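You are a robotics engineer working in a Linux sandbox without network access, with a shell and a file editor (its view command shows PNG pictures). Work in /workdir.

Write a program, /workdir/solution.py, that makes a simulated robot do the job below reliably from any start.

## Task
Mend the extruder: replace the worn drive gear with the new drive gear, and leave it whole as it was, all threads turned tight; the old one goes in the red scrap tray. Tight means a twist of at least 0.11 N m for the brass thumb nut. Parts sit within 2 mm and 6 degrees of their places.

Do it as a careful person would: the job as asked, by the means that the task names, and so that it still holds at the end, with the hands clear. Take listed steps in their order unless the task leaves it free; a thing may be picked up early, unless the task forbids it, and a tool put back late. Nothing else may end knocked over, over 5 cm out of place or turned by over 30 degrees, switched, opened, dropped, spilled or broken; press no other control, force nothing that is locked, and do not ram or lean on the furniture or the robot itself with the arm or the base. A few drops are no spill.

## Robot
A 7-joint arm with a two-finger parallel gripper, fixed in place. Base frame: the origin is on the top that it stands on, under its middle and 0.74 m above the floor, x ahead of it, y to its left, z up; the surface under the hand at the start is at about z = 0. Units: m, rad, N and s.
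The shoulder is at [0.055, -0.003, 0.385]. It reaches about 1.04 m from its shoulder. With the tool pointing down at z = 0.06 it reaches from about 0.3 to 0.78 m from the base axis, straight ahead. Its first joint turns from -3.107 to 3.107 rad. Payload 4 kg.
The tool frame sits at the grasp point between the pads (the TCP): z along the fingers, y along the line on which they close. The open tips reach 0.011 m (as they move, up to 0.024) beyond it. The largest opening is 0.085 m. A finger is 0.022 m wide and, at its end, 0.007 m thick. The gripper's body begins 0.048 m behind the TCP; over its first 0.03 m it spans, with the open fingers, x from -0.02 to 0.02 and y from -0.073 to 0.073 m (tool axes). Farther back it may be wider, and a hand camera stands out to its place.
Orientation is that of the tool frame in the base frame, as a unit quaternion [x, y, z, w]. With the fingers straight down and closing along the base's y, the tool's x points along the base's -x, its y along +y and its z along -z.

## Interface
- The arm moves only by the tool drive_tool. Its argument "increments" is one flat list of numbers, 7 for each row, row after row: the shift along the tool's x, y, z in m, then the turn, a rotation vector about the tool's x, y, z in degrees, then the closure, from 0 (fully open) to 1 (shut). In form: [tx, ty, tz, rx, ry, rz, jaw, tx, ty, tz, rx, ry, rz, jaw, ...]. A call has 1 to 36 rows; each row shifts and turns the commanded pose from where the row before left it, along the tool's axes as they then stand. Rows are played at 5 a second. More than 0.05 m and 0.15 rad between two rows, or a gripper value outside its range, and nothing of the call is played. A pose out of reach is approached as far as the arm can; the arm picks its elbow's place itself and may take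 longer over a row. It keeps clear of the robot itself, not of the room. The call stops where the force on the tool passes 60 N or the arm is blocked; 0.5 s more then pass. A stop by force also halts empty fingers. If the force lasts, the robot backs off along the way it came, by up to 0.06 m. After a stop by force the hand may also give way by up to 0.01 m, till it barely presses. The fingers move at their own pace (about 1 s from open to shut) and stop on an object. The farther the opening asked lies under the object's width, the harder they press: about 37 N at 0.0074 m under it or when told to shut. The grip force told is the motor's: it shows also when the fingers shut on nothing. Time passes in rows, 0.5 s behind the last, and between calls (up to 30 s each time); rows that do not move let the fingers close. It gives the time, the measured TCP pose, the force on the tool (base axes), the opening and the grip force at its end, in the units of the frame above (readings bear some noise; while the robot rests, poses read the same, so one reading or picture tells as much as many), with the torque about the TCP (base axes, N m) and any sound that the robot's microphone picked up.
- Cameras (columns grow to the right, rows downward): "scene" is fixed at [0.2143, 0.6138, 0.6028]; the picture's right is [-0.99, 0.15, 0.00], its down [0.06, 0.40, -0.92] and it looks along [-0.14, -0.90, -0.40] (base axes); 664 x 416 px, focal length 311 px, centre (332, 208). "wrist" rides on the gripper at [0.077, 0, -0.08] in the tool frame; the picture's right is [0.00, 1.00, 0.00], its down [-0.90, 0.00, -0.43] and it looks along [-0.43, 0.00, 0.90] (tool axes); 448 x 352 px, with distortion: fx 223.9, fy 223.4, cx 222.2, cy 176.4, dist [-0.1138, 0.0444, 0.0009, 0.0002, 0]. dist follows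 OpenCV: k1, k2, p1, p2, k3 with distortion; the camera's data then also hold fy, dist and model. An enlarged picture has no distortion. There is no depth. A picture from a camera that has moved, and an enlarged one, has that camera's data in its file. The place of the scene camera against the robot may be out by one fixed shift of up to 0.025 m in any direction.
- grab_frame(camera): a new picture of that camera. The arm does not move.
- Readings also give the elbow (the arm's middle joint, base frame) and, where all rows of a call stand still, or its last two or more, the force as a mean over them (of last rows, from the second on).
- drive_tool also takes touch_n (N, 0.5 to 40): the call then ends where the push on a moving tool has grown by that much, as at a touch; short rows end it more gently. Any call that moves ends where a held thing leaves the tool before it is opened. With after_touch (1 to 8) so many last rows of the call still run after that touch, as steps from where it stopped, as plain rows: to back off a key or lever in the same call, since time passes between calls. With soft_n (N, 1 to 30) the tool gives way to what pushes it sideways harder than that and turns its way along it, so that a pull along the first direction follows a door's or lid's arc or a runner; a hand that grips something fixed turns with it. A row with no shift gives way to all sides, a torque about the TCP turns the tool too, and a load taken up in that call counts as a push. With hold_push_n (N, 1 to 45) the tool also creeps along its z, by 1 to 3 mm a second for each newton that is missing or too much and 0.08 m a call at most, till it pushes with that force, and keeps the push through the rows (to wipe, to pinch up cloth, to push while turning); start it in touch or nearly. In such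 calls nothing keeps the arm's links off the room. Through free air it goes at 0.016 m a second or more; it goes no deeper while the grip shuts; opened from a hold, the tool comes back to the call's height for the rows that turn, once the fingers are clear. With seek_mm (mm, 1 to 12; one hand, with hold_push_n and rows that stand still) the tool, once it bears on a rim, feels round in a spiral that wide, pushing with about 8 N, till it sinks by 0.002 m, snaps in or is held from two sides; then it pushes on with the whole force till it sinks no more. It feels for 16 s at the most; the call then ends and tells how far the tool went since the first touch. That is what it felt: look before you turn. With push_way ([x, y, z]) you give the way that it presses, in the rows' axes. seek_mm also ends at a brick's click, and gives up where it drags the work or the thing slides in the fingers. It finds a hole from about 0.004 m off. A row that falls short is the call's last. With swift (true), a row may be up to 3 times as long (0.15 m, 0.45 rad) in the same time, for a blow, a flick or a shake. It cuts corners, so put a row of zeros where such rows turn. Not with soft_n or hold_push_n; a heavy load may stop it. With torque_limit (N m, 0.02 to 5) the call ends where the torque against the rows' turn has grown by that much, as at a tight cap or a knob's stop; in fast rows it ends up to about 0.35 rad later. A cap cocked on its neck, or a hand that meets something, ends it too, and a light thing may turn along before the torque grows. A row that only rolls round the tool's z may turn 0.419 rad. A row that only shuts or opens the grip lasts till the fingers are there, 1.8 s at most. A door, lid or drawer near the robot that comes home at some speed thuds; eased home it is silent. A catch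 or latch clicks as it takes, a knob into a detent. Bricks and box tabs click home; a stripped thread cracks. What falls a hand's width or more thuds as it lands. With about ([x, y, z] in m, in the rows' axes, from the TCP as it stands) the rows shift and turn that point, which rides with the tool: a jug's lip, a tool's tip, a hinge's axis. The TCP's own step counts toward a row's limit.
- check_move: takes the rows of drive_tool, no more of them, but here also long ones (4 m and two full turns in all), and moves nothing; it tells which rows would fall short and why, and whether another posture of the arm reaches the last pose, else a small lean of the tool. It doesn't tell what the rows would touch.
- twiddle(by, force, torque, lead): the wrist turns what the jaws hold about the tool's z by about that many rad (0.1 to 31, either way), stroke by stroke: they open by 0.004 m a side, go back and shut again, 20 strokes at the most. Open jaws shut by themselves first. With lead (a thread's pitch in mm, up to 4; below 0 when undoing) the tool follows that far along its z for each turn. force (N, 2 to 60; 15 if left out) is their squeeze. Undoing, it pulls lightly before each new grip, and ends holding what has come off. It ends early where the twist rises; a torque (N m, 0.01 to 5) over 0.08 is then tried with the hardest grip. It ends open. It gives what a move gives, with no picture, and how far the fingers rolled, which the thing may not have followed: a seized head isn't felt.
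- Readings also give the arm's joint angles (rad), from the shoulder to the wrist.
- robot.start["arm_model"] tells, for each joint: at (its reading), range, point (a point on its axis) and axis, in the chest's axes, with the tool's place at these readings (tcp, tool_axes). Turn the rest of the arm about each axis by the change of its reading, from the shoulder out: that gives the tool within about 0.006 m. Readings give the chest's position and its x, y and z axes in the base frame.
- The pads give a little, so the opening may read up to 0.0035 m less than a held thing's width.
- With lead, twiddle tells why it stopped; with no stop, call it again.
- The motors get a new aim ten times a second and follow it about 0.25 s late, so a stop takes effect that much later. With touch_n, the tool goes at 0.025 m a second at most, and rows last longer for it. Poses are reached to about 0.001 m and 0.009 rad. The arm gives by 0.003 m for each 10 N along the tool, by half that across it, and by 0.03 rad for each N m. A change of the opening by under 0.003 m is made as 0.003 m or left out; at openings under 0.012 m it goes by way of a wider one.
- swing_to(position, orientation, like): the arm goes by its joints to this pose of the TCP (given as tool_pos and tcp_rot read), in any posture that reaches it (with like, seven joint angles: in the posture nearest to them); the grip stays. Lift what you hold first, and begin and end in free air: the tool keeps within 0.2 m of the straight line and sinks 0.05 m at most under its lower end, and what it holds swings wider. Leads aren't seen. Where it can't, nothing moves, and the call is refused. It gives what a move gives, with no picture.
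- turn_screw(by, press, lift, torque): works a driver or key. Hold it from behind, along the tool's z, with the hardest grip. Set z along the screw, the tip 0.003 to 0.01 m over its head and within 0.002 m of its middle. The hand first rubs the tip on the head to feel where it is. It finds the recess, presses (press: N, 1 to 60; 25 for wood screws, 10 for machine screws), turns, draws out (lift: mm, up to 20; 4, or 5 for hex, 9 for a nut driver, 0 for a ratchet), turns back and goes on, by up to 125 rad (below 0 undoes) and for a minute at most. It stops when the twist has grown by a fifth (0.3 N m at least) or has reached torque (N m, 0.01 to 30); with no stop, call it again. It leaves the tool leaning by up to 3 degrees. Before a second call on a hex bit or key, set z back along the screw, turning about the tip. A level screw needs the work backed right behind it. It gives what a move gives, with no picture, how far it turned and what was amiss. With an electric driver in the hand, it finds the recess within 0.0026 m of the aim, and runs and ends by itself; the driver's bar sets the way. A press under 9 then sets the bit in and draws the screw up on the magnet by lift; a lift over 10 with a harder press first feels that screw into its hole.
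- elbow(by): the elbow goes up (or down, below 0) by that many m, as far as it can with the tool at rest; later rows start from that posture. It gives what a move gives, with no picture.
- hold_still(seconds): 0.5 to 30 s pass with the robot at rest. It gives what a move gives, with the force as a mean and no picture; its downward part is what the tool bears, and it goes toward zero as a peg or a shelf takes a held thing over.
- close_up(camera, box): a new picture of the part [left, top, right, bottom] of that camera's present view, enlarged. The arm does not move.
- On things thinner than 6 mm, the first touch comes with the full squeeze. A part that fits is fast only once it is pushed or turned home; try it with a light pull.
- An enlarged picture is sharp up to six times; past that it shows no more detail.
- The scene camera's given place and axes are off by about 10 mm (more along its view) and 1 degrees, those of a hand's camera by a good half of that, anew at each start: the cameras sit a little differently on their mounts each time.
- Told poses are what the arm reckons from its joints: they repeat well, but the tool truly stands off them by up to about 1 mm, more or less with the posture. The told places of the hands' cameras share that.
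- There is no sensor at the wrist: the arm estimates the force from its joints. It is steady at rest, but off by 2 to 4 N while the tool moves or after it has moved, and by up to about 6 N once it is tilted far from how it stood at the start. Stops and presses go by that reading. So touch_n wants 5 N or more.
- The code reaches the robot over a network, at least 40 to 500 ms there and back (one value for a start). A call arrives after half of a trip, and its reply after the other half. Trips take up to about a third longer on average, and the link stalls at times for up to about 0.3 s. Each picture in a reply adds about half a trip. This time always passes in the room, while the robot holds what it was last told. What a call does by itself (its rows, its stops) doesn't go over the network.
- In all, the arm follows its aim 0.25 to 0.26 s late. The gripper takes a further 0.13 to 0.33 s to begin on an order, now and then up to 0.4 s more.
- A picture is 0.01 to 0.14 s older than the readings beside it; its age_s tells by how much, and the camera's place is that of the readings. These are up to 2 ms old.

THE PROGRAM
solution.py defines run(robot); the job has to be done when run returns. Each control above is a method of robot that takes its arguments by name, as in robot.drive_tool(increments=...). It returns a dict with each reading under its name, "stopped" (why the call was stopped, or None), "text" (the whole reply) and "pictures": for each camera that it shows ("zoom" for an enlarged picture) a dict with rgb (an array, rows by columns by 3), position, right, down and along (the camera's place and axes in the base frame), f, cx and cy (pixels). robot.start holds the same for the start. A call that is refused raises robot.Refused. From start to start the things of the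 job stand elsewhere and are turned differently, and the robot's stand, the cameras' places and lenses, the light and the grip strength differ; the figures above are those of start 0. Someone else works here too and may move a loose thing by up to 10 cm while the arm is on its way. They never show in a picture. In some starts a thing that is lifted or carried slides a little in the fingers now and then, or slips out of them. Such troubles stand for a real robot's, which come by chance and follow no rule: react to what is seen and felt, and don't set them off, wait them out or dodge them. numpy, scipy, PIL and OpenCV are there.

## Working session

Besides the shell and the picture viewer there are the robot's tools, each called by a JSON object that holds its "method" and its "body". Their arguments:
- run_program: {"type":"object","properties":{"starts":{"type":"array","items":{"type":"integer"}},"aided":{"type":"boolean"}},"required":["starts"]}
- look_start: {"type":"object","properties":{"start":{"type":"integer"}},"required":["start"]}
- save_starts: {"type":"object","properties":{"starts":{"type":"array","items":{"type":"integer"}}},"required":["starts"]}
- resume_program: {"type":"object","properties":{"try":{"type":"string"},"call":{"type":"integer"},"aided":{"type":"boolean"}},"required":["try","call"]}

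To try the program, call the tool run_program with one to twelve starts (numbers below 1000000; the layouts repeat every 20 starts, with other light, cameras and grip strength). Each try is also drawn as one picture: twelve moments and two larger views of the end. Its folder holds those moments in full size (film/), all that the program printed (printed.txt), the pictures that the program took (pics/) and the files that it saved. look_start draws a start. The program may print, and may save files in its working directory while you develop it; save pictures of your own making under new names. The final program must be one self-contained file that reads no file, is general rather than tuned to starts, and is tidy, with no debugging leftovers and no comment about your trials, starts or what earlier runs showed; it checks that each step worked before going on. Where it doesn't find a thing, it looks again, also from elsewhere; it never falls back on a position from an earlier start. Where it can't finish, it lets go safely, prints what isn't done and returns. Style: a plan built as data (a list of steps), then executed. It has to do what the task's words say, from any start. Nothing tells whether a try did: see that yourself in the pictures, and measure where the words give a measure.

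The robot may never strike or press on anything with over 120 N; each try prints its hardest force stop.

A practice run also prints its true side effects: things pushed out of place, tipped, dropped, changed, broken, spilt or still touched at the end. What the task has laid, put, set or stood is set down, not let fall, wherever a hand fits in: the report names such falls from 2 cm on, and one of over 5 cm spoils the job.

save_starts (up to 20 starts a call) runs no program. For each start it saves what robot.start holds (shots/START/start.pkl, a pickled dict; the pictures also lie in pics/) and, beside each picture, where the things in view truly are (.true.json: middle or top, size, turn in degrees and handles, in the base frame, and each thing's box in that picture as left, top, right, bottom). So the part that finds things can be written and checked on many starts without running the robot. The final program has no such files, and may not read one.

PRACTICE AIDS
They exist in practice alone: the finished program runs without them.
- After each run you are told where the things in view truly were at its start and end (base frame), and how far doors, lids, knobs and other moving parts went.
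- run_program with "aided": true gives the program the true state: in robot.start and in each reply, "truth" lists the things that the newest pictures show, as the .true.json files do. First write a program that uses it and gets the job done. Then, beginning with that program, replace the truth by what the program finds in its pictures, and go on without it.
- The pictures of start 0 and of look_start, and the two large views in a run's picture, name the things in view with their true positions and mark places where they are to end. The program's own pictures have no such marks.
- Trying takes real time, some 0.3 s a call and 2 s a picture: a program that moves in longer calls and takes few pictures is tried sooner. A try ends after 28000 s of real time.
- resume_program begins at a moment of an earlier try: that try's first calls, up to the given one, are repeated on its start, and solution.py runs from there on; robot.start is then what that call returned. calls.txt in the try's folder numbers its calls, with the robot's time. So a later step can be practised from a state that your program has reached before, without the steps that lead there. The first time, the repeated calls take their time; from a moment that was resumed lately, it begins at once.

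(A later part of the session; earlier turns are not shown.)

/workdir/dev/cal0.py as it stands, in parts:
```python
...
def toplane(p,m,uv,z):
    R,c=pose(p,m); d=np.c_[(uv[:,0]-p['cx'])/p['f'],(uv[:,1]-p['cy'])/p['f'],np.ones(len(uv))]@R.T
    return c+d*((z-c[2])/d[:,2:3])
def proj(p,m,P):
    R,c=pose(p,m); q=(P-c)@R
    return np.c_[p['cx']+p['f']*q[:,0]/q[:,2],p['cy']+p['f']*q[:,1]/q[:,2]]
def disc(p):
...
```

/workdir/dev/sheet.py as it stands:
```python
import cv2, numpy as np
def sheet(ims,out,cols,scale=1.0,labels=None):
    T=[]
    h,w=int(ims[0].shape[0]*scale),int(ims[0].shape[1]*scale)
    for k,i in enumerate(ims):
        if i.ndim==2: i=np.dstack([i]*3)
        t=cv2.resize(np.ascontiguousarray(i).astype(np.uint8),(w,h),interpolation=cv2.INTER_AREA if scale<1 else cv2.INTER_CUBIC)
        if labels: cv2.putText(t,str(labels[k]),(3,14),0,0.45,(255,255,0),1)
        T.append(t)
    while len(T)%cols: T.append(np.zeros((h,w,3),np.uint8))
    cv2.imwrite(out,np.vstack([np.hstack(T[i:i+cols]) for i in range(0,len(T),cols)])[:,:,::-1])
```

View /workdir/pics/m.png

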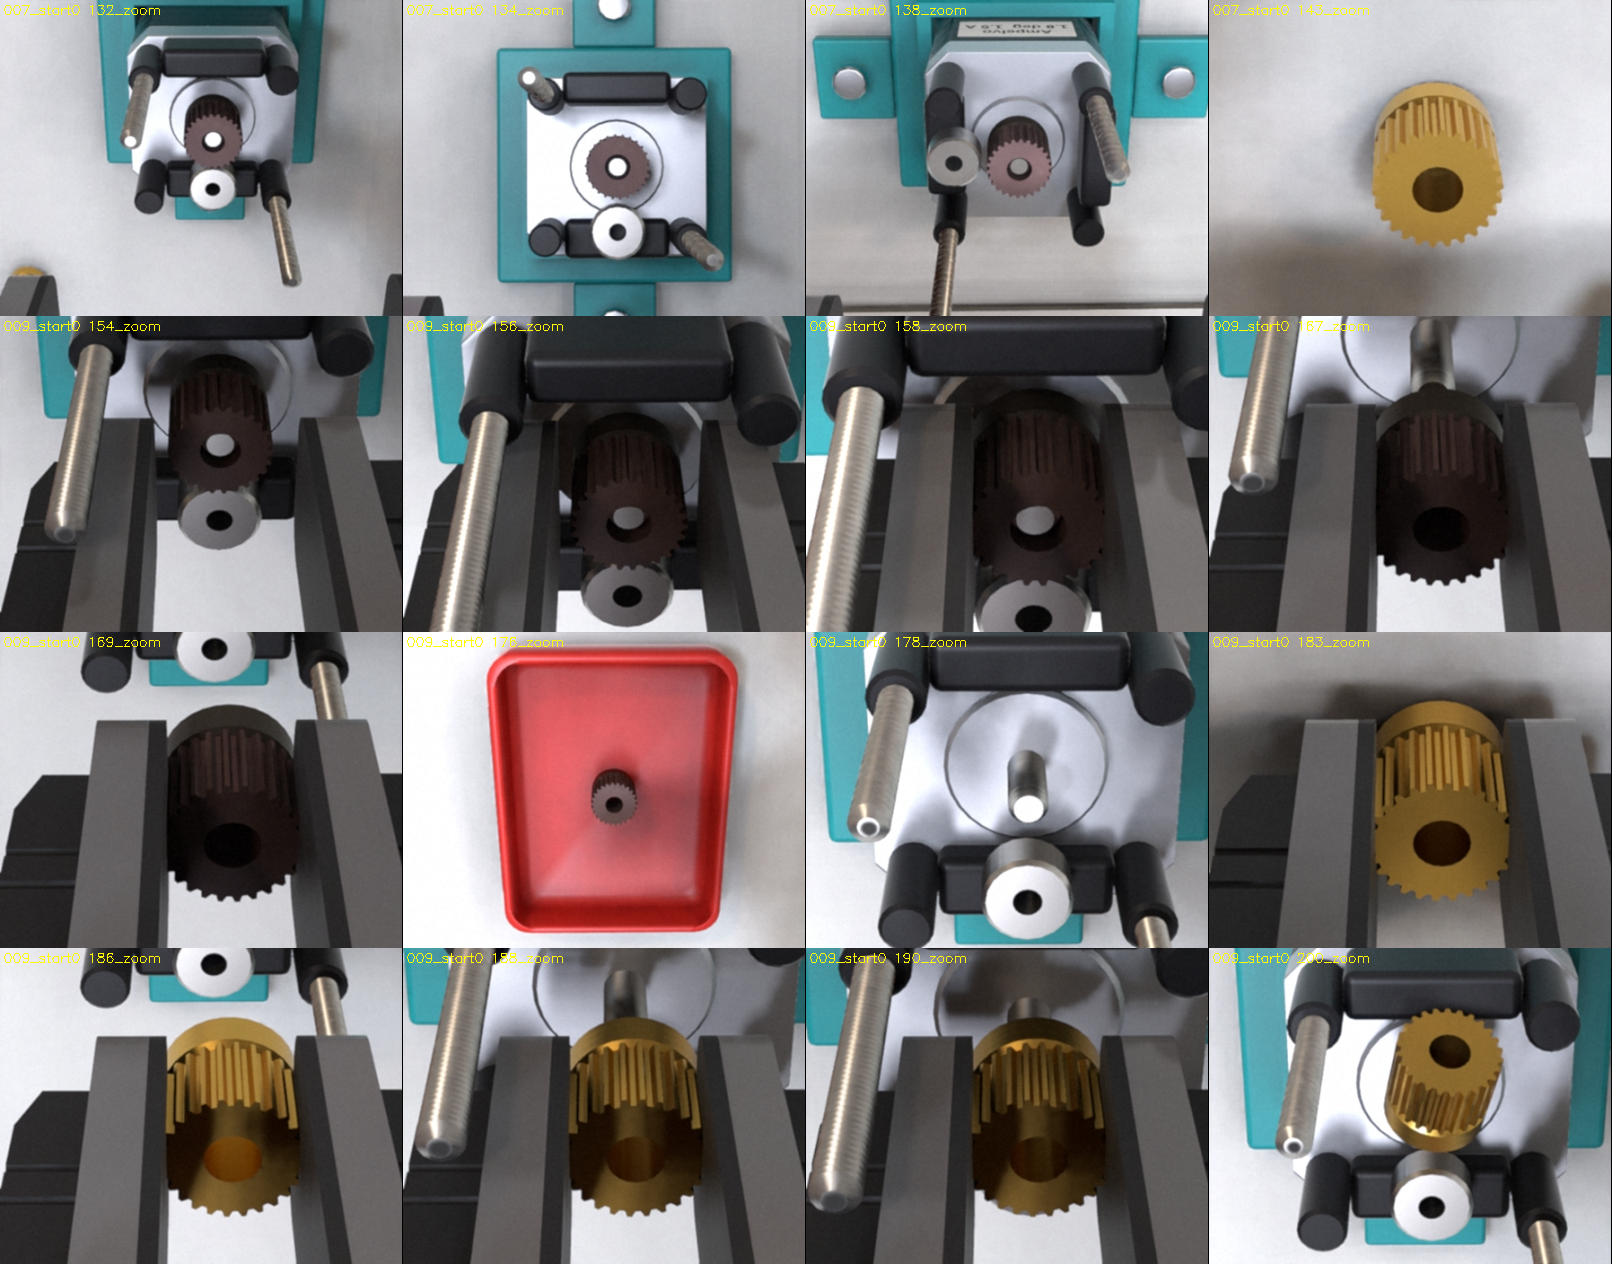

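View /workdir/pics/m2.png

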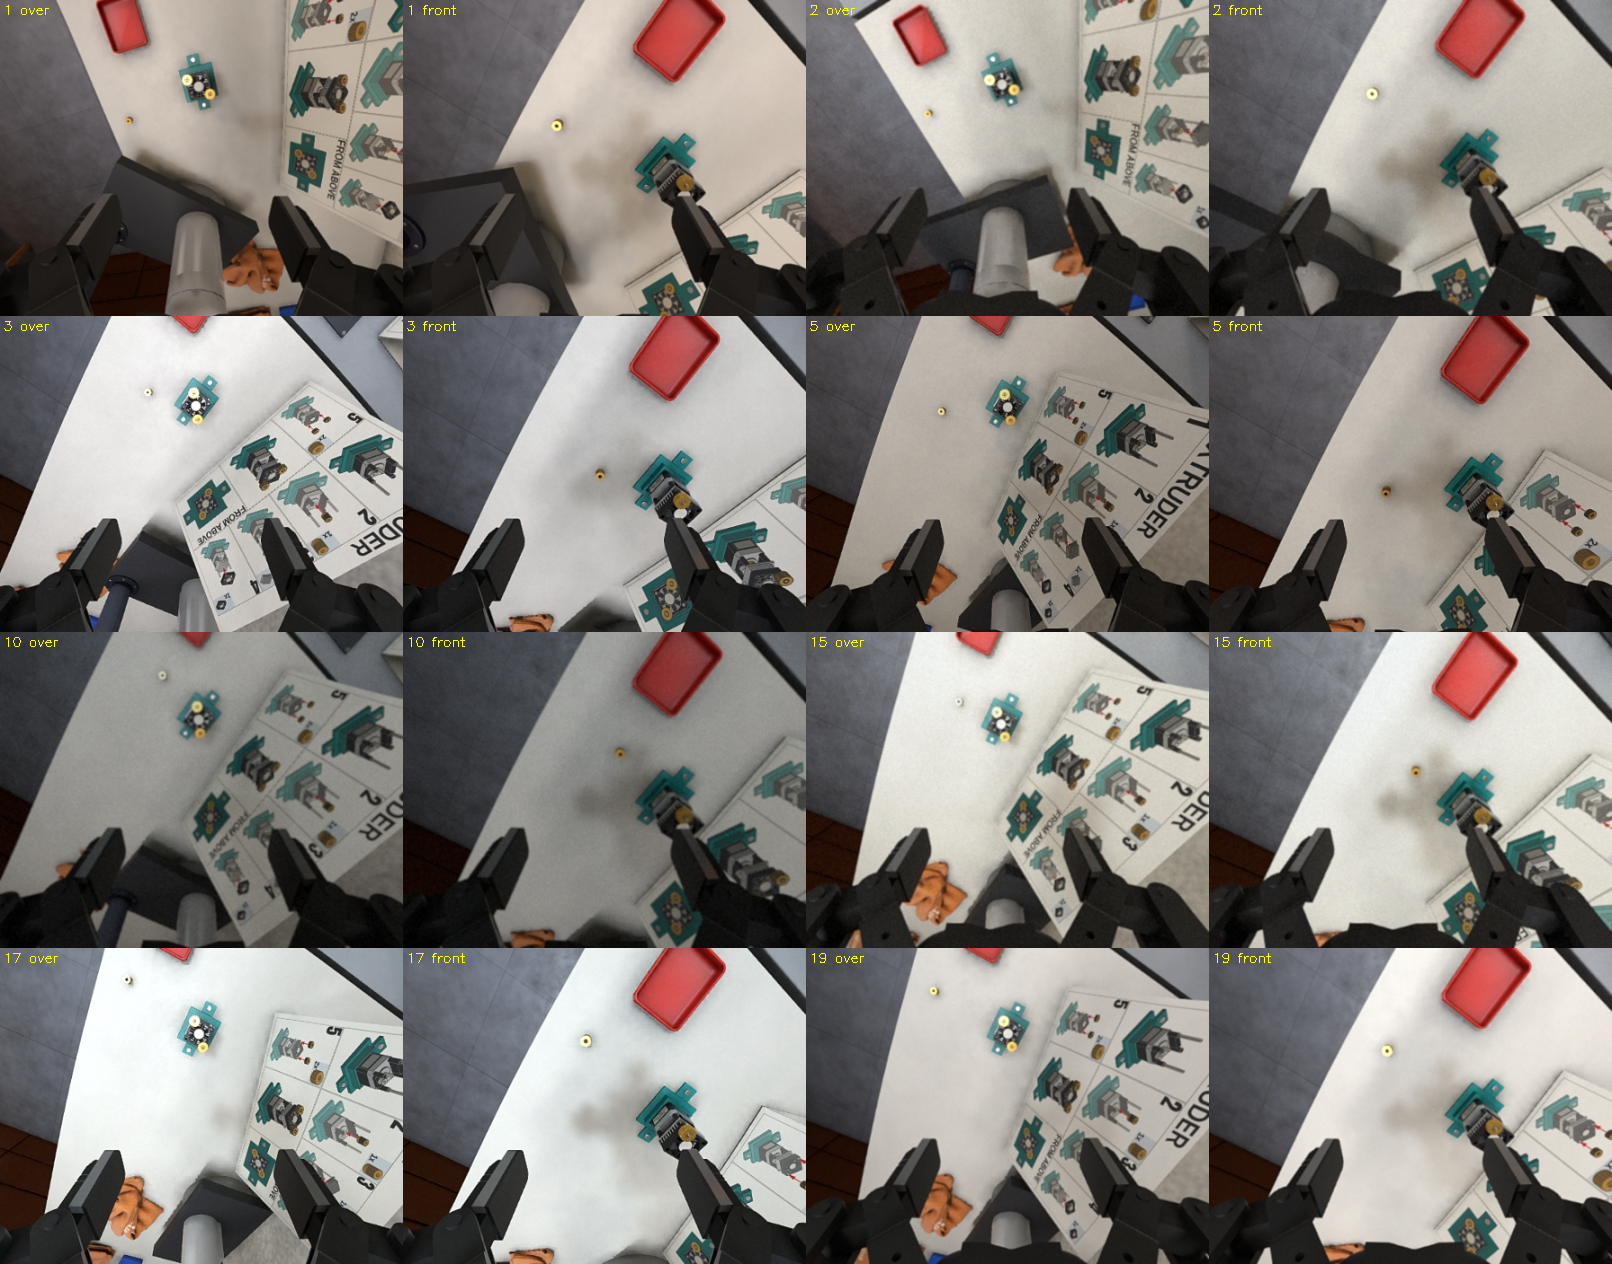

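```bash
cd /workdir && cat dev/cal1.py dev/cal2.py; cat runs/007_start0/pics/107_zoom.json; echo; cat runs/007_start0/printed.txt | cut -c1-260 | grep -n "name" | head -20; cat shots/0/pics/*wrist*.true.json | head -c 2500
```

```text
from cal0 import *
from sheet import *
M=pickle.load(open('dev/cal0.pkl','rb'))
s_,c_=0.4300,0.9028
A=np.array([[0,1,0],[-c_,0,-s_],[-s_,0,c_]]).T; T=np.array([0.077,0,-0.0797])
I=[]
for s,x in M.items():
    d=pickle.load(open(f'runs/008_start{s}/data.pkl','rb'))
    rel=np.array([np.r_[(camR(v['pic'])@A.T).T@(v['pic']['position']-v['p']),Rot.from_matrix(Rot.from_quat(v['q']).as_matrix().T@camR(v['pic'])@A.T).as_rotvec()] for v in d['D']])
    v=[v for v in d['D'] if v['tag']=='fingers'][0]; p=v['pic']
    Rt=camR(p)@A.T; pt=p['position']-Rt@T
    ys=np.arange(-0.022,0.022,0.0001); zs=np.arange(0.028,-0.016,-0.0001)
    Y,Z=np.meshgrid(ys,zs); P=np.c_[np.full(Y.size,0.011),Y.ravel(),Z.ravel()]@Rt.T+pt
    uv=proj(p,x,P).astype(np.float32); im=cv2.remap(p['rgb'],uv[:,0].reshape(Y.shape),uv[:,1].reshape(Y.shape),cv2.INTER_LINEAR); I.append(im)
    g=im.astype(float).mean(2); o=[]
    for yy in (-0.0135,0.0135):
        k=np.argmin(abs(ys-yy)); pr=ndi.gaussian_filter1d(g[:70,k-10:k+10].mean(1),1,order=1); o.append(zs[pr.argmin()])
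    k=np.argmin(abs(zs-0.0215)); pr=ndi.gaussian_filter1d(g[k-5:k+5].mean(0),1,order=1)
    l=ys[100+pr[100:220].argmax()]; r=ys[220+pr[220:340].argmin()]
    print(s,rel.mean(0)*1000,'tip z',np.array(o)*1000,'inner',round(l*1000,2),round(r*1000,2),'mid',round((l+r)*500,2),'w',v['w'])
sheet(I[:4],'pics/m.png',4,1)
from cal0 import *
s_,c_=0.4300,0.9028
A=np.array([[0,1,0],[-c_,0,-s_],[-s_,0,c_]]).T; T=np.array([0.077,0,-0.0797])
for s in (1,3,17):
    d=pickle.load(open(f'runs/008_start{s}/data.pkl','rb'))
    for v in d['D']:
        if v['tag'] in('disc','over'):
            p=v['pic']; Rt=camR(p)@A.T; pt=p['position']-Rt@T; Rq=Rot.from_quat(v['q']).as_matrix()
            e=v['p']-pt; r=Rot.from_matrix(Rq@Rt.T).as_rotvec()
            print(s,'base',e*1000,r*1000,'tool',Rt.T@e*1000,Rt.T@r*1000)
{"position": [0.2925, -0.6175, 0.1746], "right": [-1.0, -0.003, 0.0017], "down": [-0.002, 0.9026, 0.4305], "along": [-0.0029, 0.4305, -0.9026], "f": 948.7, "cx": 224.9, "cy": 203.7, "age_s": 0.029}
44:[{'name': 'brass thumb nut', 'centre': [0.401, -0.461, 0.005], 'size': [0.018, 0.018, 0.009], 'yaw': 32.0, 'tilt': 0, 'foot_top_z': [0.0, 0.009]}]
86:[{'name': 'brass thumb nut', 'centre': [0.401, -0.461, 0.005], 'size': [0.018, 0.018, 0.009], 'yaw': 32.0, 'tilt': 0, 'foot_top_z': [0.0, 0.009]}, {'name': 'brass thumb nut', 'centre': [0.452, -0.459, 0.005], 'size': [0.018, 0.018, 0.009], 'yaw': 38.0, 'tilt':
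98:[{'name': 'extruder fan', 'centre': [0.292, -0.541, 0.005], 'size': [0.04, 0.04, 0.01], 'yaw': 90.0, 'tilt': 0, 'foot_top_z': [0.0, 0.01]}]
111:[{'name': 'extruder heat sink', 'centre': [0.432, -0.37, 0.006], 'size': [0.04, 0.04, 0.011], 'yaw': 180.0, 'tilt': 0, 'foot_top_z': [0.0, 0.011]}]
115:[{'name': 'worn drive gear', 'centre': [0.282, -0.43, 0.055], 'size': [0.014, 0.013, 0.014], 'yaw': 90.0, 'tilt': 0, 'foot_top_z': [0.048, 0.062]}]
{"time_s": 0.0, "things": [{"name": "new drive gear", "centre": [0.348, -0.345, 0.007], "size": [0.014, 0.013, 0.014], "yaw": 75.0, "tilt": 0, "foot_top_z": [0.0, 0.014], "box": [273, 134, 284, 144]}, {"name": "extruder heat sink", "centre": [0.282, -0.43, 0.069], "size": [0.04, 0.04, 0.011], "yaw": 90.0, "tilt": 0, "foot_top_z": [0.064, 0.075], "box": [214, 86, 244, 117]}, {"name": "extruder fan", "centre": [0.282, -0.43, 0.079], "size": [0.04, 0.04, 0.01], "yaw": 90.0, "tilt": 0, "foot_top_z": [0.074, 0.084], "box": [214, 86, 247, 120]}, {"name": "brass thumb nut", "centre": [0.298, -0.446, 0.089], "size": [0.018, 0.018, 0.009], "yaw": 90.0, "tilt": 0, "foot_top_z": [0.084, 0.093], "box": [210, 109, 225, 125]}, {"name": "brass thumb nut", "centre": [0.266, -0.414, 0.089], "size": [0.018, 0.018, 0.009], "yaw": 90.0, "tilt": 0, "foot_top_z": [0.084, 0.093], "box": [236, 83, 252, 99]}, {"name": "red scrap tray", "top": [0.392, -0.57, 0.004], "size": [0.082, 0.062], "yaw": 90.0}, {"name": "leaflet", "centre": [0.105, -0.35, 0.133], "size": [0.42, 0.193, 0.265], "yaw": 91.0, "tilt": 0, "foot_top_z": [0.0, 0.265], "box": [113, -5, 454, 46]}, {"name": "red scrap tray", "centre": [0.392, -0.57, 0.01], "size": [0.09, 0.07, 0.02], "yaw": 90.0, "tilt": 0, "foot_top_z": [0.0, 0.02], "box": [116, 143, 174, 185]}, {"name": "nozzle case", "centre":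 [0.377, -0.725, 0.025], "size": [0.028, 0.028, 0.05], "yaw": 90.0, "tilt": 0, "foot_top_z": [0.0, 0.05], "box": [34, 148, 73, 174]}, {"name": "nozzle wire case", "centre": [0.442, -0.75, 0.031], "size": [0.052, 0.018, 0.062], "yaw": 90.0, "tilt": 0, "foot_top_z": [0.0, 0.062], "box": [24, 183, 75, 209]}]}
```

```bash
cd /workdir && python3 - <<'E'
import pickle,sys
sys.path.insert(0,'dev')
from sheet import sheet
ims=[];lab=[]
for s in range(20):
    d=pickle.load(open(f'shots/{s}/start.pkl','rb'))
    ims.append(d['pictures']['wrist']['rgb']); lab.append(f"{s} {[round(v,2) for v in d['tool_pos']]}")
sheet(ims,'pics/m2.png',5,0.7,lab)
print(d.keys()); print(d['text'])
E
```

```text
dict_keys(['stopped', 'text', 'time_s', 'tool_pos', 'tcp_rot', 'wrist_force', 'torque', 'gripper_width', 'gripper_force', 'joint angles', 'elbow', 'chest position', 'chest axes', 'pictures', 'arm_model'])
time_s: 0.0
tool_pos: [0.0898, -0.5188, 0.2829]
tcp_rot: [0.001, 1.0, 0.0, 0.0]
wrist_force: [-0.3, -0.3, 0.2]
torque: [0.03, -0.03, 0.02]
gripper_width: 0.0852
gripper_force: 0.1
joint angles: [-1.477, 0.599, 0.065, 1.433, -0.04, 1.11, -1.593]
elbow: [0.0772, -0.2371, 0.7321]
chest position: [0.0002, 0.0001, 0.3847]
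chest axes: [[1.0, -0.0002, 0.0], [0.0002, 1.0, 0.0], [0.0, 0.0, 1.0]]
```

View /workdir/pics/m2.png

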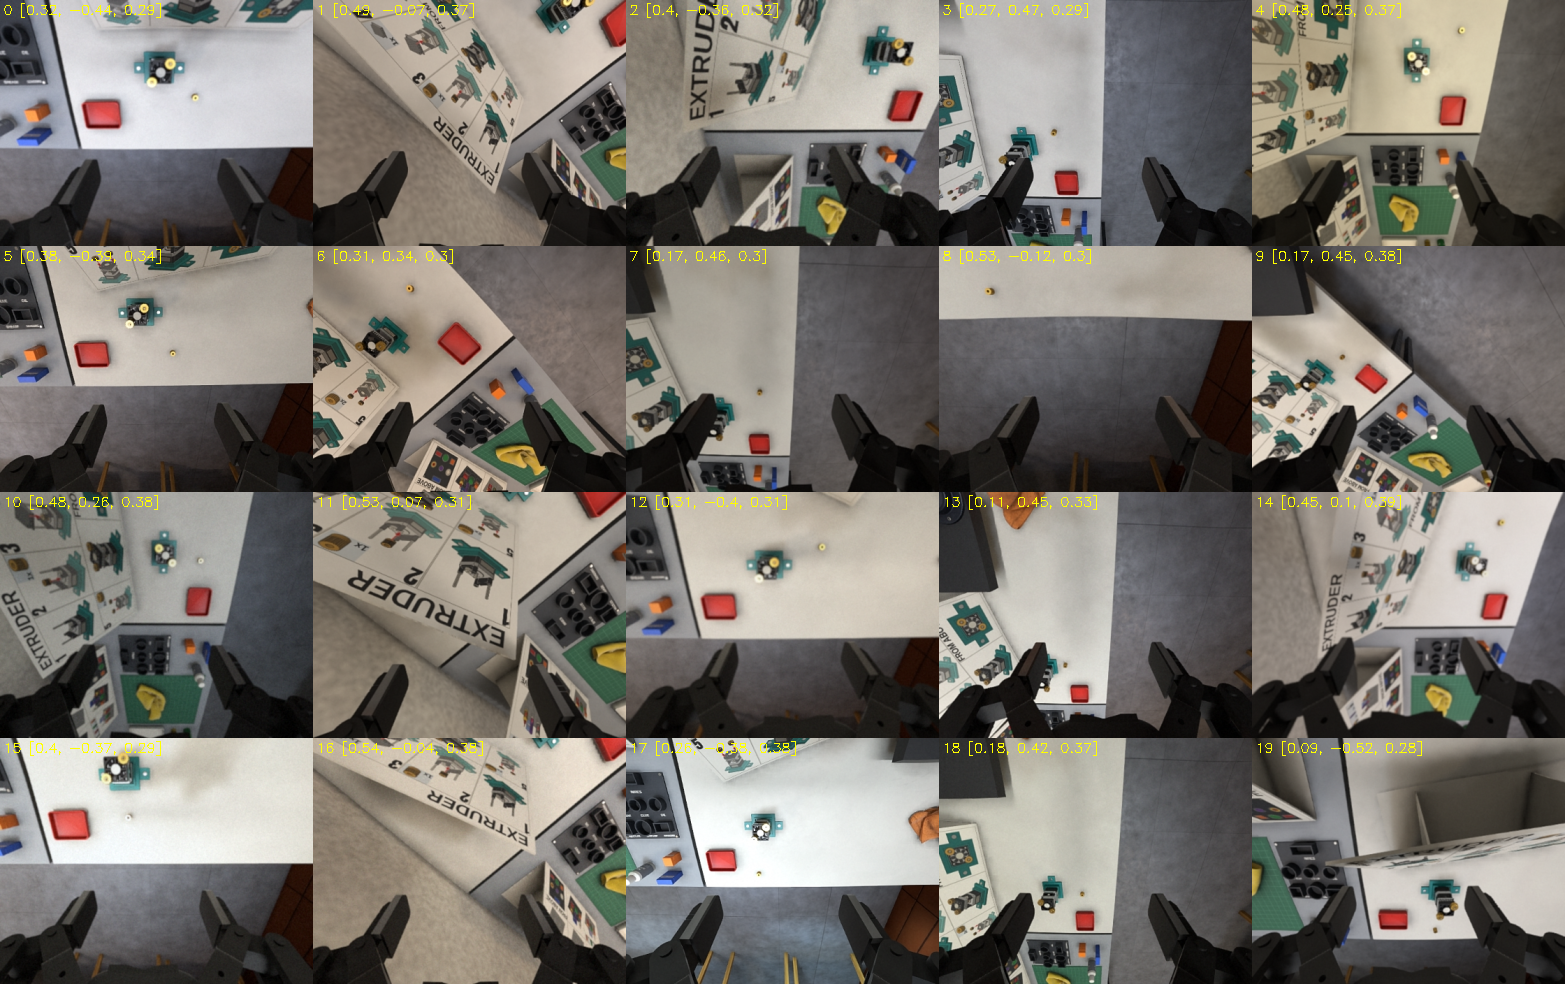

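```bash
cd /workdir && cat > dev/rect0.py <<'E'
from cal0 import *
from sheet import *
import json
def load(run,n):
    p=json.load(open(f'runs/{run}/pics/{n:03d}_zoom.json')); p={k:np.array(v) if isinstance(v,list) else v for k,v in p.items()}
    p['rgb']=cv2.imread(f'runs/{run}/pics/{n:03d}_zoom.png')[:,:,::-1].copy(); return p
def rect(p,m,C,half,n=520,yaw=0,grid=0.005):
    s=np.linspace(-half,half,n); X,Y=np.meshgrid(s,-s); R=Rot.from_rotvec([0,0,yaw]).as_matrix()
    uv=proj(p,m,np.c_[X.ravel(),Y.ravel(),0*X.ravel()]@R.T+C).astype(np.float32)
    im=cv2.remap(p['rgb'],uv[:,0].reshape(n,n),uv[:,1].reshape(n,n),cv2.INTER_CUBIC)
    for g in np.arange(-0.05,0.0501,grid):
        k=int(round((g+half)/(2*half)*(n-1)))
        if 0<=k<n:
            im[k,:8]=im[k,-8:]=im[:8,k]=im[-8:,k]=(255,0,0)
    return im
if __name__=='__main__':
    A='007_start0';B='009_start0'
    obs=[(load(A,91),[0.282,-0.43,0.084]),(load(A,94),[0.282,-0.43,0.084])]
    for p,P in obs:
        u=disc(p); Q=toplane(p,np.zeros(6),u,0.084); print(Q.mean(0)*1000,np.linalg.norm(Q-Q.mean(0),axis=1).mean()*1000)
    for n in (132,134,138,140):
        p=load(A,n); print(n,p['position'],p['along'])
E
cd /workdir && PYTHONPATH=$PYTHONPATH:dev python3 dev/rect0.py
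```

```text
[ 279.145 -428.319   84.   ] 8.472065387964417
[ 278.531 -425.366   84.   ] 8.704945845486167
132 [ 0.281 -0.498  0.215] [ 0.002  0.43  -0.903]
134 [ 0.281 -0.43   0.23 ] [ 0.004  0.001 -1.   ]
138 [ 0.355 -0.428  0.213] [-0.431 -0.    -0.902]
140 [ 0.41  -0.428  0.172] [-0.751 -0.006 -0.661]
```

```bash
cd /workdir && cat > dev/rect1.py <<'E'
from rect0 import *
A='007_start0';B='009_start0'
D=[load(A,91),load(A,94)]; U=[disc(p) for p in D]
S=[(load(A,132),[236.7,155.6]),(load(A,134),[238,185.6]),(load(A,138),[236.7,185.6])]
def res(x):
    m=x[:6]; o=[]
    for p,u in zip(D,U): o+=list((np.linalg.norm(toplane(p,m,u,0.084)[:,:2]-x[6:8],axis=1)-0.008)*1000)
    for p,u in S: o+=list((toplane(p,m,np.array([u]),0.060)[0,:2]-x[6:8])*3000)
    return np.r_[o,m[:3]*20,m[3:]*10]
r=least_squares(res,np.r_[np.zeros(6),0.282,-0.43],x_scale=0.001); m=r.x[:6]; print(r.x*1000,np.abs(r.fun).max())
pickle.dump(m,open('dev/m0.pkl','wb'))
I=[rect(load(A,107),m,[0.292,-0.541,0.010],0.026,yaw=np.pi),rect(load(A,128),m,[0.432,-0.37,0.011],0.026,yaw=-np.pi/2),rect(load(A,134),m,[0.282,-0.43,0.004],0.052,yaw=np.pi/2,grid=0.01),
rect(load(A,45),m,[0.401,-0.461,0.009],0.013,yaw=-np.pi/2,grid=0.001),rect(load(A,143),m,[0.348,-0.345,0.014],0.013,yaw=-np.pi/2,grid=0.001),rect(load(B,178),m,[0.282,-0.43,0.060],0.026,yaw=np.pi)]
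sheet(I,'pics/m.png',3,1)
E
cd /workdir && PYTHONPATH=$PYTHONPATH:dev python3 dev/rect1.py
```

```text
[  -5.951    0.667    8.49    12.695   24.334   -8.295  281.819 -429.43 ] 1.1189059001404655
```

View /workdir/pics/m.png

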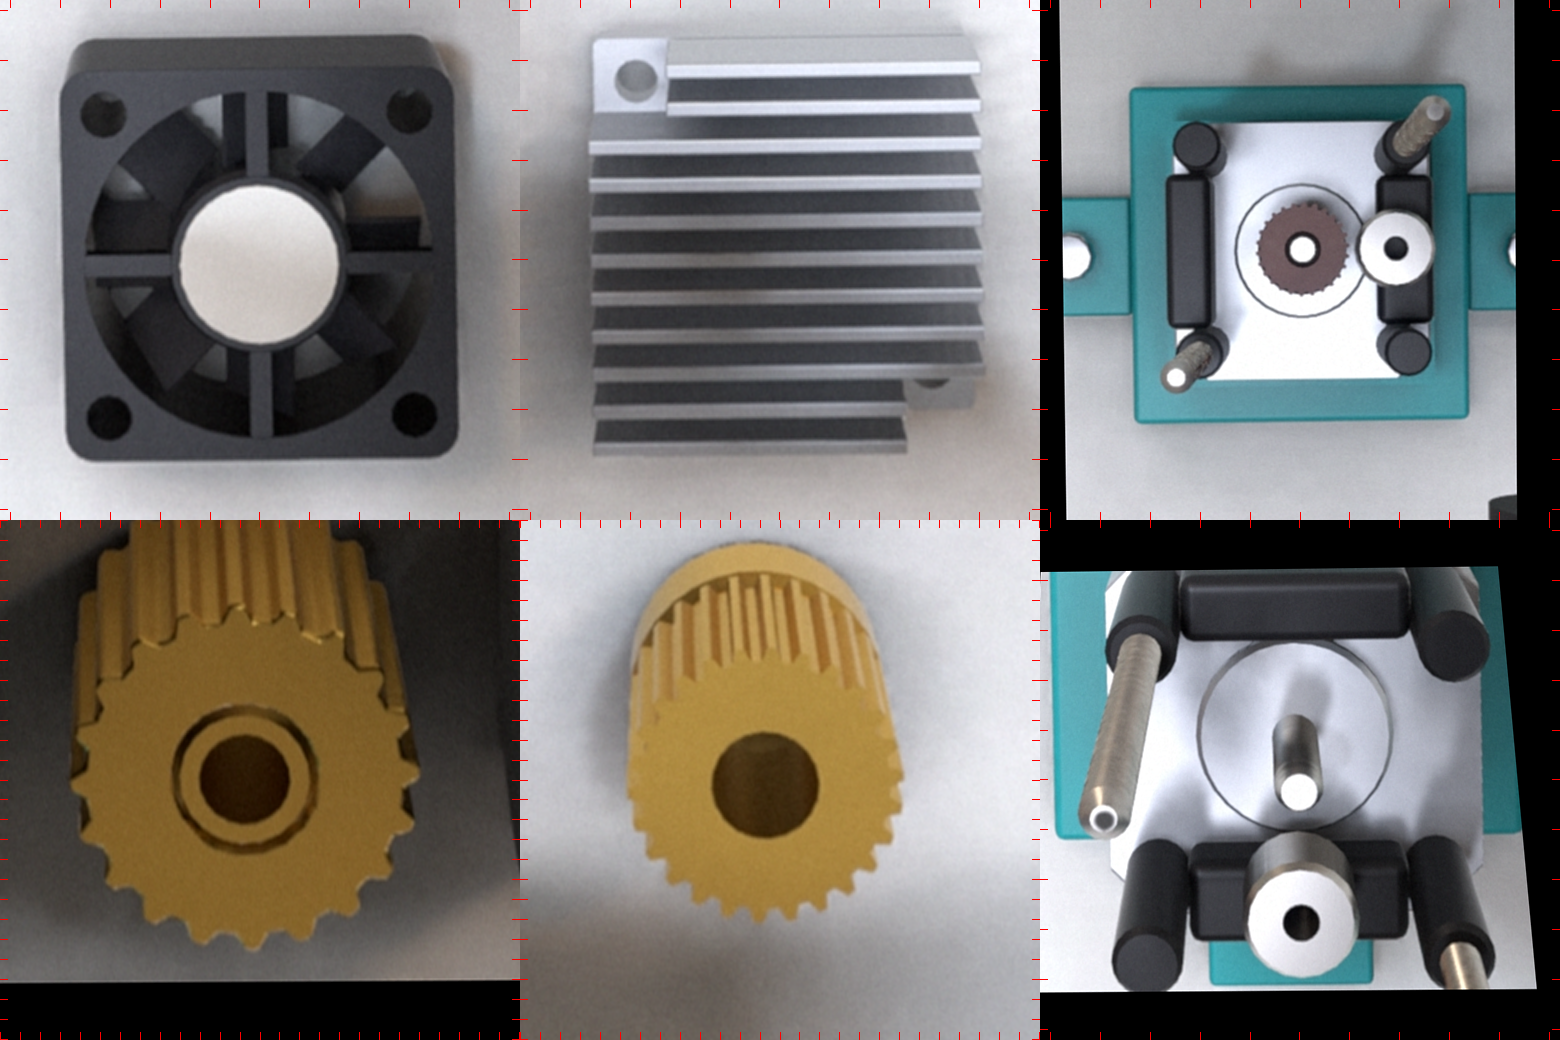

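```bash
cd /workdir && ls runs/009_start0; sed -n 1,62p runs/009_start0/log.txt | cut -c1-250; tail -5 runs/009_start0/calls.txt | cut -c1-300
```

```text
calls.txt
film
film.png
log.txt
pics
printed.txt
solution.py
[go] t=247.2 p=[ 330.1 -344.4  176.5] e[-0.8  0.1 -0.2] yaw=0.1 F=[0.7, 0.8, 0.1] Tz=0.09 w=0.0547 gf=0.2 
[swing] t=250.5 p=[ 351.9 -430.9  169.9] e[-0.1 -0.9 -0.1] yaw=-90.2 F=[0.7, 1.0, 0.5] Tz=0.11 w=0.0547 gf=0.0 
[go] t=251.6 p=[ 332.2 -520.4  170.1] e[ 0.2 -0.4  0.1] yaw=-90.2 F=[1.2, 0.8, -0.3] Tz=0.06 w=0.0177 gf=0.1 
[go] t=253.0 p=[ 332.3 -500.1   34.8] e[ 0.3 -0.1 -0.2] yaw=-90.2 F=[-0.8, 0.9, 0.2] Tz=0.31 w=0.0179 gf=0.0 
[tip touch] t=255.3 p=[ 332.1 -499.8   24.2] e[0.1 0.2 9.2] yaw=-90.2 F=[-1.1, -0.1, 1.3] Tz=0.17 w=0.0177 gf=0.1 ["stopped in row 9: the force on the tool changed by as much as was asked; the commanded pose now lies on the row's line, as far along a
[go] t=256.8 p=[ 331.9 -499.6  154.8] e[-0.1  0.4  0.6] yaw=-90.2 F=[0.9, -0.2, 0.5] Tz=0.15 w=0.0179 gf=0.1 
[go] t=257.9 p=[ 281.4 -429.3  130.2] e[-0.6  0.7  0.2] yaw=-90.2 F=[0.2, -0.2, 0.0] Tz=0.06 w=0.0179 gf=0.0 
[go] t=259.3 p=[ 281.6 -430.5   92.1] e[-0.4 -0.5  0.1] yaw=-90.2 F=[0.4, 0.2, -0.3] Tz=0.19 w=0.0177 gf=0.1 
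[between posts] t=261.3 p=[ 281.6 -430.    77.5] e[-0.4  0.  -0.5] yaw=-90.2 F=[1.6, 0.2, 0.9] Tz=0.12 w=0.0179 gf=0.1 
[grip] t=262.6 p=[ 282.  -430.    78.5] e[0.  0.  0.5] yaw=-90.2 F=[1.2, 1.0, 0.6] Tz=0.03 w=0.0131 gf=36.6 
[pull] t=263.6 p=[ 281.8 -430.1   79.5] e[-0.2 -0.1 -0.5] yaw=-90.2 F=[0.1, 0.9, 0.0] Tz=-0.03 w=0.0131 gf=36.5 
[pull] t=264.6 p=[ 282. -430.   82.] e[0. 0. 0.] yaw=-90.2 F=[0.4, -0.1, -1.6] Tz=0.11 w=0.0131 gf=36.7 
[pull] t=265.5 p=[ 282.3 -430.1   84. ] e[ 0.3 -0.1  0. ] yaw=-90.2 F=[0.7, 0.8, -1.3] Tz=0.0 w=0.0131 gf=36.6 
[pull] t=266.5 p=[ 282.1 -430.3   85.8] e[ 0.1 -0.3 -0.2] yaw=-90.2 F=[0.1, 0.9, -1.7] Tz=0.02 w=0.0131 gf=36.8 
[pull] t=267.5 p=[ 282.2 -430.2   87.7] e[ 0.2 -0.2 -0.3] yaw=-90.2 F=[0.7, 0.9, -1.3] Tz=0.04 w=0.0131 gf=36.5 
[pull] t=268.4 p=[ 282.2 -430.2   89.9] e[ 0.2 -0.2 -0.1] yaw=-90.2 F=[1.7, 0.5, 0.1] Tz=0.08 w=0.0131 gf=36.8 
[go] t=269.6 p=[ 281.9 -430.    99.7] e[-0.1  0.  -0.3] yaw=-90.2 F=[0.1, 0.4, 0.3] Tz=-0.08 w=0.0131 gf=36.6 
[go] t=270.8 p=[ 281.5 -430.   134.8] e[-0.5  0.  -0.2] yaw=-90.2 F=[0.5, 1.6, -1.2] Tz=-0.05 w=0.0131 gf=36.6 
[go] t=272.6 p=[ 391.7 -569.9  134.3] e[-0.3  0.1 -0.7] yaw=-90.2 F=[1.1, -0.6, -0.2] Tz=0.24 w=0.0131 gf=36.9 
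[go] t=273.9 p=[ 391.8 -570.2   44.7] e[-0.2 -0.2 -0.3] yaw=-90.2 F=[0.4, -0.3, -0.2] Tz=0.13 w=0.0131 gf=36.8 
[tray] t=276.3 p=[ 391.9 -570.4   34.3] e[-0.1 -0.4 14.3] yaw=-90.2 F=[1.6, -0.1, 1.2] Tz=0.25 w=0.0131 gf=36.8 ["stopped in row 9: the force on the tool changed by as much as was asked; the commanded pose now lies on the row's line, as far along as 
[grip] t=277.5 p=[ 391.9 -570.3   34.2] e[-0.1 -0.3 -0.1] yaw=-90.2 F=[1.8, -0.3, 0.0] Tz=0.26 w=0.0255 gf=0.0 
[go] t=278.6 p=[ 391.2 -569.9  134.3] e[-0.8  0.1  0. ] yaw=-90.2 F=[0.0, -1.5, -0.9] Tz=0.0 w=0.0255 gf=0.0 
   truth [([0.392, -0.57, 0.011], 90.0, 0)]
[go] t=280.6 p=[ 282.7 -417.9  116.3] e[ 0.7 -0.5  0.8] yaw=-90.1 F=[2.4, -1.1, 1.8] Tz=0.13 w=0.026 gf=0.0 
[go] t=283.6 p=[ 347.6 -345.2  129.7] e[-0.4 -0.2 -0.3] yaw=-0.1 F=[-0.3, 0.3, 0.9] Tz=0.23 w=0.0255 gf=0.2 
[go] t=284.8 p=[ 347.6 -345.4   29.4] e[-0.4 -0.4 -0.6] yaw=0.1 F=[0.2, 0.7, 0.2] Tz=0.08 w=0.0255 gf=0.0 
[grip] t=286.1 p=[ 347.3 -345.    29.4] e[-0.7  0.  -0.6] yaw=0.2 F=[0.8, 0.8, 0.6] Tz=0.04 w=0.0136 gf=37.5 
[go] t=287.5 p=[ 348.1 -344.7  135. ] e[0.1 0.3 0. ] yaw=0.2 F=[0.5, -0.4, 0.7] Tz=-0.05 w=0.0136 gf=36.4 
[go] t=290.5 p=[ 281.5 -429.8  134.7] e[-0.5  0.2 -0.3] yaw=-90.2 F=[0.3, -0.3, 0.5] Tz=-0.04 w=0.0136 gf=36.8 
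[go] t=291.9 p=[ 281.8 -430.3   95.5] e[-0.2 -0.3 -0.5] yaw=-90.0 F=[0.9, -0.9, 0.8] Tz=0.24 w=0.0136 gf=37.2 
[gear in] t=293.7 p=[ 281.9 -430.4   89.9] e[-0.1 -0.4 15.9] yaw=-90.0 F=[0.5, 0.1, 1.6] Tz=0.24 w=0.0136 gf=36.9 ["stopped in row 6: the force on the tool changed by as much as was asked; the commanded pose now lies on the row's line, as far along a
[push] t=294.9 p=[ 281.9 -430.5   89.9] e[-0.1 -0.5  2. ] yaw=-90.0 F=[0.0, 1.0, 5.4] Tz=0.25 w=0.0136 gf=36.9 
[push] t=296.1 p=[ 281.9 -430.5   89.9] e[-0.1 -0.5  4. ] yaw=-90.0 F=[-0.6, 2.2, 9.5] Tz=0.25 w=0.0136 gf=36.6 
[push] t=297.2 p=[ 282.  -430.6   89.9] e[ 0.  -0.6  6. ] yaw=-90.0 F=[-1.3, 3.3, 13.6] Tz=0.25 w=0.0136 gf=36.5 
[go] t=298.1 p=[ 282.  -430.6   89.9] e[ 0.  -0.6  1. ] yaw=-90.0 F=[0.3, 0.6, 3.7] Tz=0.24 w=0.0136 gf=36.6 
[grip] t=299.6 p=[ 282.1 -430.6   88.9] e[ 0.1 -0.6  0. ] yaw=-90.0 F=[0.7, -0.1, 0.3] Tz=0.28 w=0.0184 gf=0.1 
[go] t=300.9 p=[ 281.7 -430.4  135.1] e[-0.3 -0.4  0.1] yaw=-90.0 F=[0.1, 0.3, 0.0] Tz=0.07 w=0.0184 gf=0.2 
   truth [([0.281, -0.437, 0.062], -12.0, 61)]
[go] t=304.1 p=[ 431.7 -370.5  134.3] e[ 0.1 -0.3 -0.7] yaw=0.2 F=[1.0, 0.4, 0.8] Tz=0.09 w=0.0524 gf=0.0 
[go] t=305.2 p=[ 431.9 -370.2   24.6] e[0.3 0.  0.1] yaw=0.1 F=[0.2, 1.1, 0.9] Tz=0.25 w=0.0524 gf=0.0 
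[grip] t=307.1 p=[ 431.5 -370.4   24.1] e[-0.1 -0.2 -0.4] yaw=0.1 F=[0.3, 0.4, 0.1] Tz=0.15 w=0.04 gf=35.7 
[go] t=308.4 p=[ 431.1 -370.1  135.2] e[-0.5  0.1  0.2] yaw=0.1 F=[-0.5, 0.0, 1.1] Tz=0.04 w=0.04 gf=35.7 
[go] t=311.5 p=[ 280.7 -430.3  134.8] e[-0.9  0.3 -0.2] yaw=-90.0 F=[1.0, -0.1, -0.6] Tz=0.1 w=0.04 gf=35.7 
[go] t=312.6 p=[ 281.6 -431.1  123.8] e[ 0.  -0.5 -0.2] yaw=-89.9 F=[0.9, 0.2, 0.8] Tz=0.05 w=0.04 gf=36.3 
[insert] t=315.6 p=[ 281.7 -430.1   95.3] e[ 0.1  0.5 11.3] yaw=-89.9 F=[-1.3, 1.5, 1.4] Tz=0.05 w=0.04 gf=35.3 ["stopped in row 12: the force on the tool changed by as much as was asked; the commanded pose now lies on the row's line, as far along as
[grip] t=316.9 p=[ 281.6 -431.    95.2] e[ 0.  -0.4 -0.1] yaw=-89.9 F=[-0.6, 1.2, 0.3] Tz=0.04 w=0.052 gf=0.1 
[go] t=317.9 p=[ 280.8 -430.   135.1] e[-0.8  0.6  0.1] yaw=-89.9 F=[0.7, 1.0, 1.6] Tz=0.27 w=0.052 gf=0.1 
   truth [([0.282, -0.43, 0.076], 90.0, 7)]
[go] t=319.2 p=[ 292.3 -540.7  134.9] e[-0.4 -0.3 -0.1] yaw=-89.9 F=[0.3, -0.7, 1.0] Tz=0.12 w=0.052 gf=0.1 
[go] t=320.6 p=[ 292.6 -540.1   23.5] e[-0.1  0.3 -0.6] yaw=-89.8 F=[0.4, 0.6, 0.1] Tz=0.09 w=0.052 gf=0.1 
[grip] t=322.4 p=[ 292.4 -540.1   24.5] e[-0.3  0.3  0.4] yaw=-89.8 F=[0.3, 0.3, 0.0] Tz=0.11 w=0.04 gf=36.6 
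[go] t=323.6 p=[ 292.6 -540.1  135.8] e[-0.1  0.3  0.8] yaw=-89.8 F=[0.9, 0.9, 0.4] Tz=0.06 w=0.04 gf=36.2 
[go] t=325.5 p=[ 282.5 -431.5  134.8] e[ 0.4 -1.6 -0.2] yaw=-89.8 F=[0.4, -0.2, 0.9] Tz=0.18 w=0.04 gf=36.1 
[go] t=327.4 p=[ 282.5 -430.1  123.9] e[ 0.4 -0.2 -0.1] yaw=-89.8 F=[-0.1, -0.5, -0.4] Tz=0.12 w=0.04 gf=35.7 
[insert] t=329.8 p=[ 281.8 -430.   106.7] e[-0.3 -0.1 12. ] yaw=-89.8 F=[1.1, -0.2, 1.4] Tz=0.21 w=0.04 gf=36.2 ["stopped in row 9: the force on the tool changed by as much as was asked; the commanded pose now lies on the row's line, as far along as 
[grip] t=331.0 p=[ 281.8 -430.   106.6] e[-0.3 -0.1 -0.1] yaw=-89.8 F=[1.2, -0.4, 0.8] Tz=0.2 w=0.052 gf=0.2 
[go] t=332.0 p=[ 282.2 -429.7  134.8] e[ 0.1  0.2 -0.2] yaw=-89.8 F=[1.1, -0.3, -0.6] Tz=0.0 w=0.052 gf=0.1 
   truth [([0.282, -0.43, 0.086], 90.0, 6)]
[go] t=335.1 p=[ 402.4 -461.   134.6] e[-0.2 -0.6 -0.4] yaw=0.1 F=[-0.3, -0.6, 0.7] Tz=0.13 w=0.0299 gf=0.0 
[go] t=336.4 p=[ 402.5 -460.8   26.2] e[-0.1 -0.4  0.2] yaw=-0.1 F=[0.0, -0.1, -1.0] Tz=0.14 w=0.0299 gf=0.0 
[grip] t=337.7 p=[ 402.4 -461.    26.3] e[-0.2 -0.6  0.3] yaw=-0.1 F=[0.1, -0.3, -0.6] Tz=0.14 w=0.0179 gf=36.7 
254 412.9 s drive_tool
255 414.1 s drive_tool
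256 415.3 s drive_tool
257 416.4 s drive_tool
258 416.5 s grab_frame
```

```bash
cd /workdir && grep -h "stopped in row" runs/00[5-7]*/printed.txt | cut -c1-700 | head -3; sed -n 63,100p runs/009_start0/log.txt | cut -c1-170; tail -30 runs/009_start0/printed.txt | cut -c1-400
```

```text
[touch] t=97.5 p=[ 0.4026 -0.4604  0.0243] err [ 0.6 -0.4  6.3] [-0.1146  0.1146  0.3438] F=[1.0, 0.6, 0.5] T=[0.05, 0.35, 0.06] w=0.0179 gf=36.7 stopped in row 6: the force on the tool changed by as much as was asked; the commanded pose now lies on the row's line, as far along as the tool got ["stopped in row 6: the force on the tool changed by as much as was asked; the commanded pose now lies on the row's line, as far along as the tool got"]
[touch] t=194.3 p=[ 0.4516 -0.4602  0.0244] err [-0.4 -0.2  6.4] [-0.1146 -0.3438 -0.3438] F=[0.5, 0.1, 1.6] T=[0.09, 0.24, 0.05] w=0.0177 gf=36.5 stopped in row 7: the force on the tool changed by as much as was asked; the commanded pose now lies on the row's line, as far along as the tool got ["stopped in row 7: the force on the tool changed by as much as was asked; the commanded pose now lies on the row's line, as far along as the tool got"]
[touch] t=211.9 p=[ 0.2927 -0.5404  0.0241] err [ 0.7 -0.4  8.1] [-0.      0.1621  0.1621] F=[0.0, -0.4, 0.5] T=[0.04, 0.1, 0.22] w=0.04 gf=36.5 stopped in row 10: the force on the tool changed by as much as was asked; the commanded pose now lies on the row's line, as far along as the tool got ["stopped in row 10: the force on the tool changed by as much as was asked; the commanded pose now lies on the row's line, as far along as the tool got"]
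[go] t=339.6 p=[ 402.3 -460.8  134.1] e[-0.3 -0.4 -0.9] yaw=-0.0 F=[-0.2, 0.7, -1.0] Tz=0.1 w=0.0179 gf=37.1 
[go] t=341.4 p=[ 297.2 -445.6  134.1] e[-0.6 -0.1 -0.9] yaw=34.4 F=[1.0, 0.3, 1.2] Tz=0.12 w=0.0179 gf=36.8 
[go] t=342.5 p=[ 297.  -445.7  125.4] e[-0.8 -0.2 -0.6] yaw=34.3 F=[0.0, -1.3, 1.4] Tz=0.16 w=0.0179 gf=37.0 
[nut on] t=344.2 p=[ 297.6 -445.8  121.8] e[-0.2 -0.3 15.3] yaw=34.4 F=[0.0, -0.3, 0.6] Tz=0.18 w=0.0179 gf=36.4 ["stopped in row 5: the force on the tool changed by as m
[go] t=345.4 p=[ 297.5 -445.9  121.8] e[-0.3 -0.4  1.5] yaw=34.3 F=[-0.3, 0.1, 2.8] Tz=0.18 w=0.0179 gf=36.6 
[in 0] t=347.8 p=[ 297.  -446.1  120.1]  yaw=-85.7 F=[0.5, -1.0, 1.2] Tz=0.16 w=0.0179 gf=36.8 
[back] t=350.6 p=[ 297.3 -446.1  121. ]  yaw=34.6 F=[-1.4, 0.6, 0.6] Tz=-0.03 w=0.0248 gf=0.1 
   truth [([0.297, -0.445, 0.097], -54.0, 6), ([0.452, -0.459, 0.005], 38.0, 0)]
[in 1] t=352.6 p=[ 297.6 -445.6  119.7]  yaw=20.3 F=[-1.7, 0.4, 0.5] Tz=0.1 w=0.0179 gf=36.9 ['stopped in row 3: the torque grew by the amount asked; the commanded pose i
   truth [([0.298, -0.445, 0.096], -67.0, 6)]
[rest] t=353.8 p=[ 297.6 -445.7  119.6]  yaw=20.3 F=[-1.3, 0.6, 0.5] Tz=0.1 w=0.0179 gf=36.7 
[open] t=355.1 p=[ 297.6 -445.7  119.5]  yaw=20.3 F=[-1.3, 0.5, 0.5] Tz=0.09 w=0.0248 gf=0.1 
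   truth [([0.298, -0.445, 0.096], -66.0, 9)]
[twiddle{'by': 3, 'lead': 0.7, 'torque': 0.15, 'force': 30}] t=364.4 p=[ 298.9 -445.3  120.6]  yaw=-151.8 F=[0.4, 0.7, 1.0] Tz=-0.03 w=0.0276 gf=0.0 ['fingers rolled: 3.0
time_s: 364.4
tool_pos: [0.2989, -0.4453, 0.1206]
tcp_rot: [-0.244, 0.97, 0.001, 0.0]
wrist_force: [0.4, 0.7, 1.0]
mean force: [0.59, 0.34, 1.7]
torque: [0.07, 0.13, -0.03]
gripper_width: 0.0276
gripper_force: 0.0
joint angles: [-0.785, 0.855, 0.485, 1.653, -0.529, 0.768, -1.133]
elbow: [0.282, -0.23, 0.6589]
chest position: [0.0001, 0.0001, 0.3847]
chest axes: [[1.0, 0.0, 0.0], [0.0, 1.0, 0.0], [0.0, 0.0, 1.0]]
fingers rolled: 3.002
strokes: 2
   truth [([0.298, -0.445, 0.096], 120.0, 8), ([0.452, -0.459, 0.005], 38.0, 0)]
[go] t=365.8 p=[ 298.4 -445.5  150.7] e[-0.5 -0.2  0.1] yaw=-151.8 F=[-0.1, -1.5, 0.2] Tz=0.29 w=0.0 gf=29.3 
[go] t=370.2 p=[ 298.9 -444.6  150.7] e[0.  0.7 0.1] yaw=0.0 F=[0.3, -0.2, 1.1] Tz=0.02 w=0.0 gf=29.8 
[go] t=372.3 p=[ 449.9 -460.8  135.5] e[-1.7 -0.6  0.5] yaw=0.0 F=[1.2, 0.4, 1.0] Tz=0.16 w=0.0299 gf=0.1 
[go] t=374.2 p=[ 451.  -460.2   26.8] e[-0.6  0.   0.8] yaw=0.0 F=[0.2, 0.3, 0.9] Tz=0.06 w=0.0299 gf=0.1 
[grip] t=375.6 p=[ 450.9 -460.1   26.7] e[-0.7  0.1  0.7] yaw=0.0 F=[0.2, 0.4, 0.9] Tz=0.06 w=0.0177 gf=36.9 
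[go] t=377.5 p=[ 451.6 -460.2  135.2] e[0.  0.  0.2] yaw=0.0 F=[1.0, -0.4, 1.7] Tz=0.09 w=0.0177 gf=36.8 
[go] t=379.0 p=[ 265.3 -413.5  135.7] e[-1.1  0.7  0.7] yaw=34.3 F=[0.0, 0.2, -0.1] Tz=0.0 w=0.0177 gf=36.5 
[go] t=380.2 p=[ 265.6 -413.7  126.3] e[-0.8  0.5  0.3] yaw=34.3 F=[1.2, 0.8, 1.3] Tz=0.13 w=0.0177 gf=36.5 
[nut on] t=382.4 p=[ 265.4 -414.7  117. ] e[-1.  -0.5 10.5] yaw=34.3 F=[0.1, -0.4, 1.8] Tz=0.1 w=0.0177 gf=36.7 ["stopped in row 8: the force on the tool changed by as mu
```

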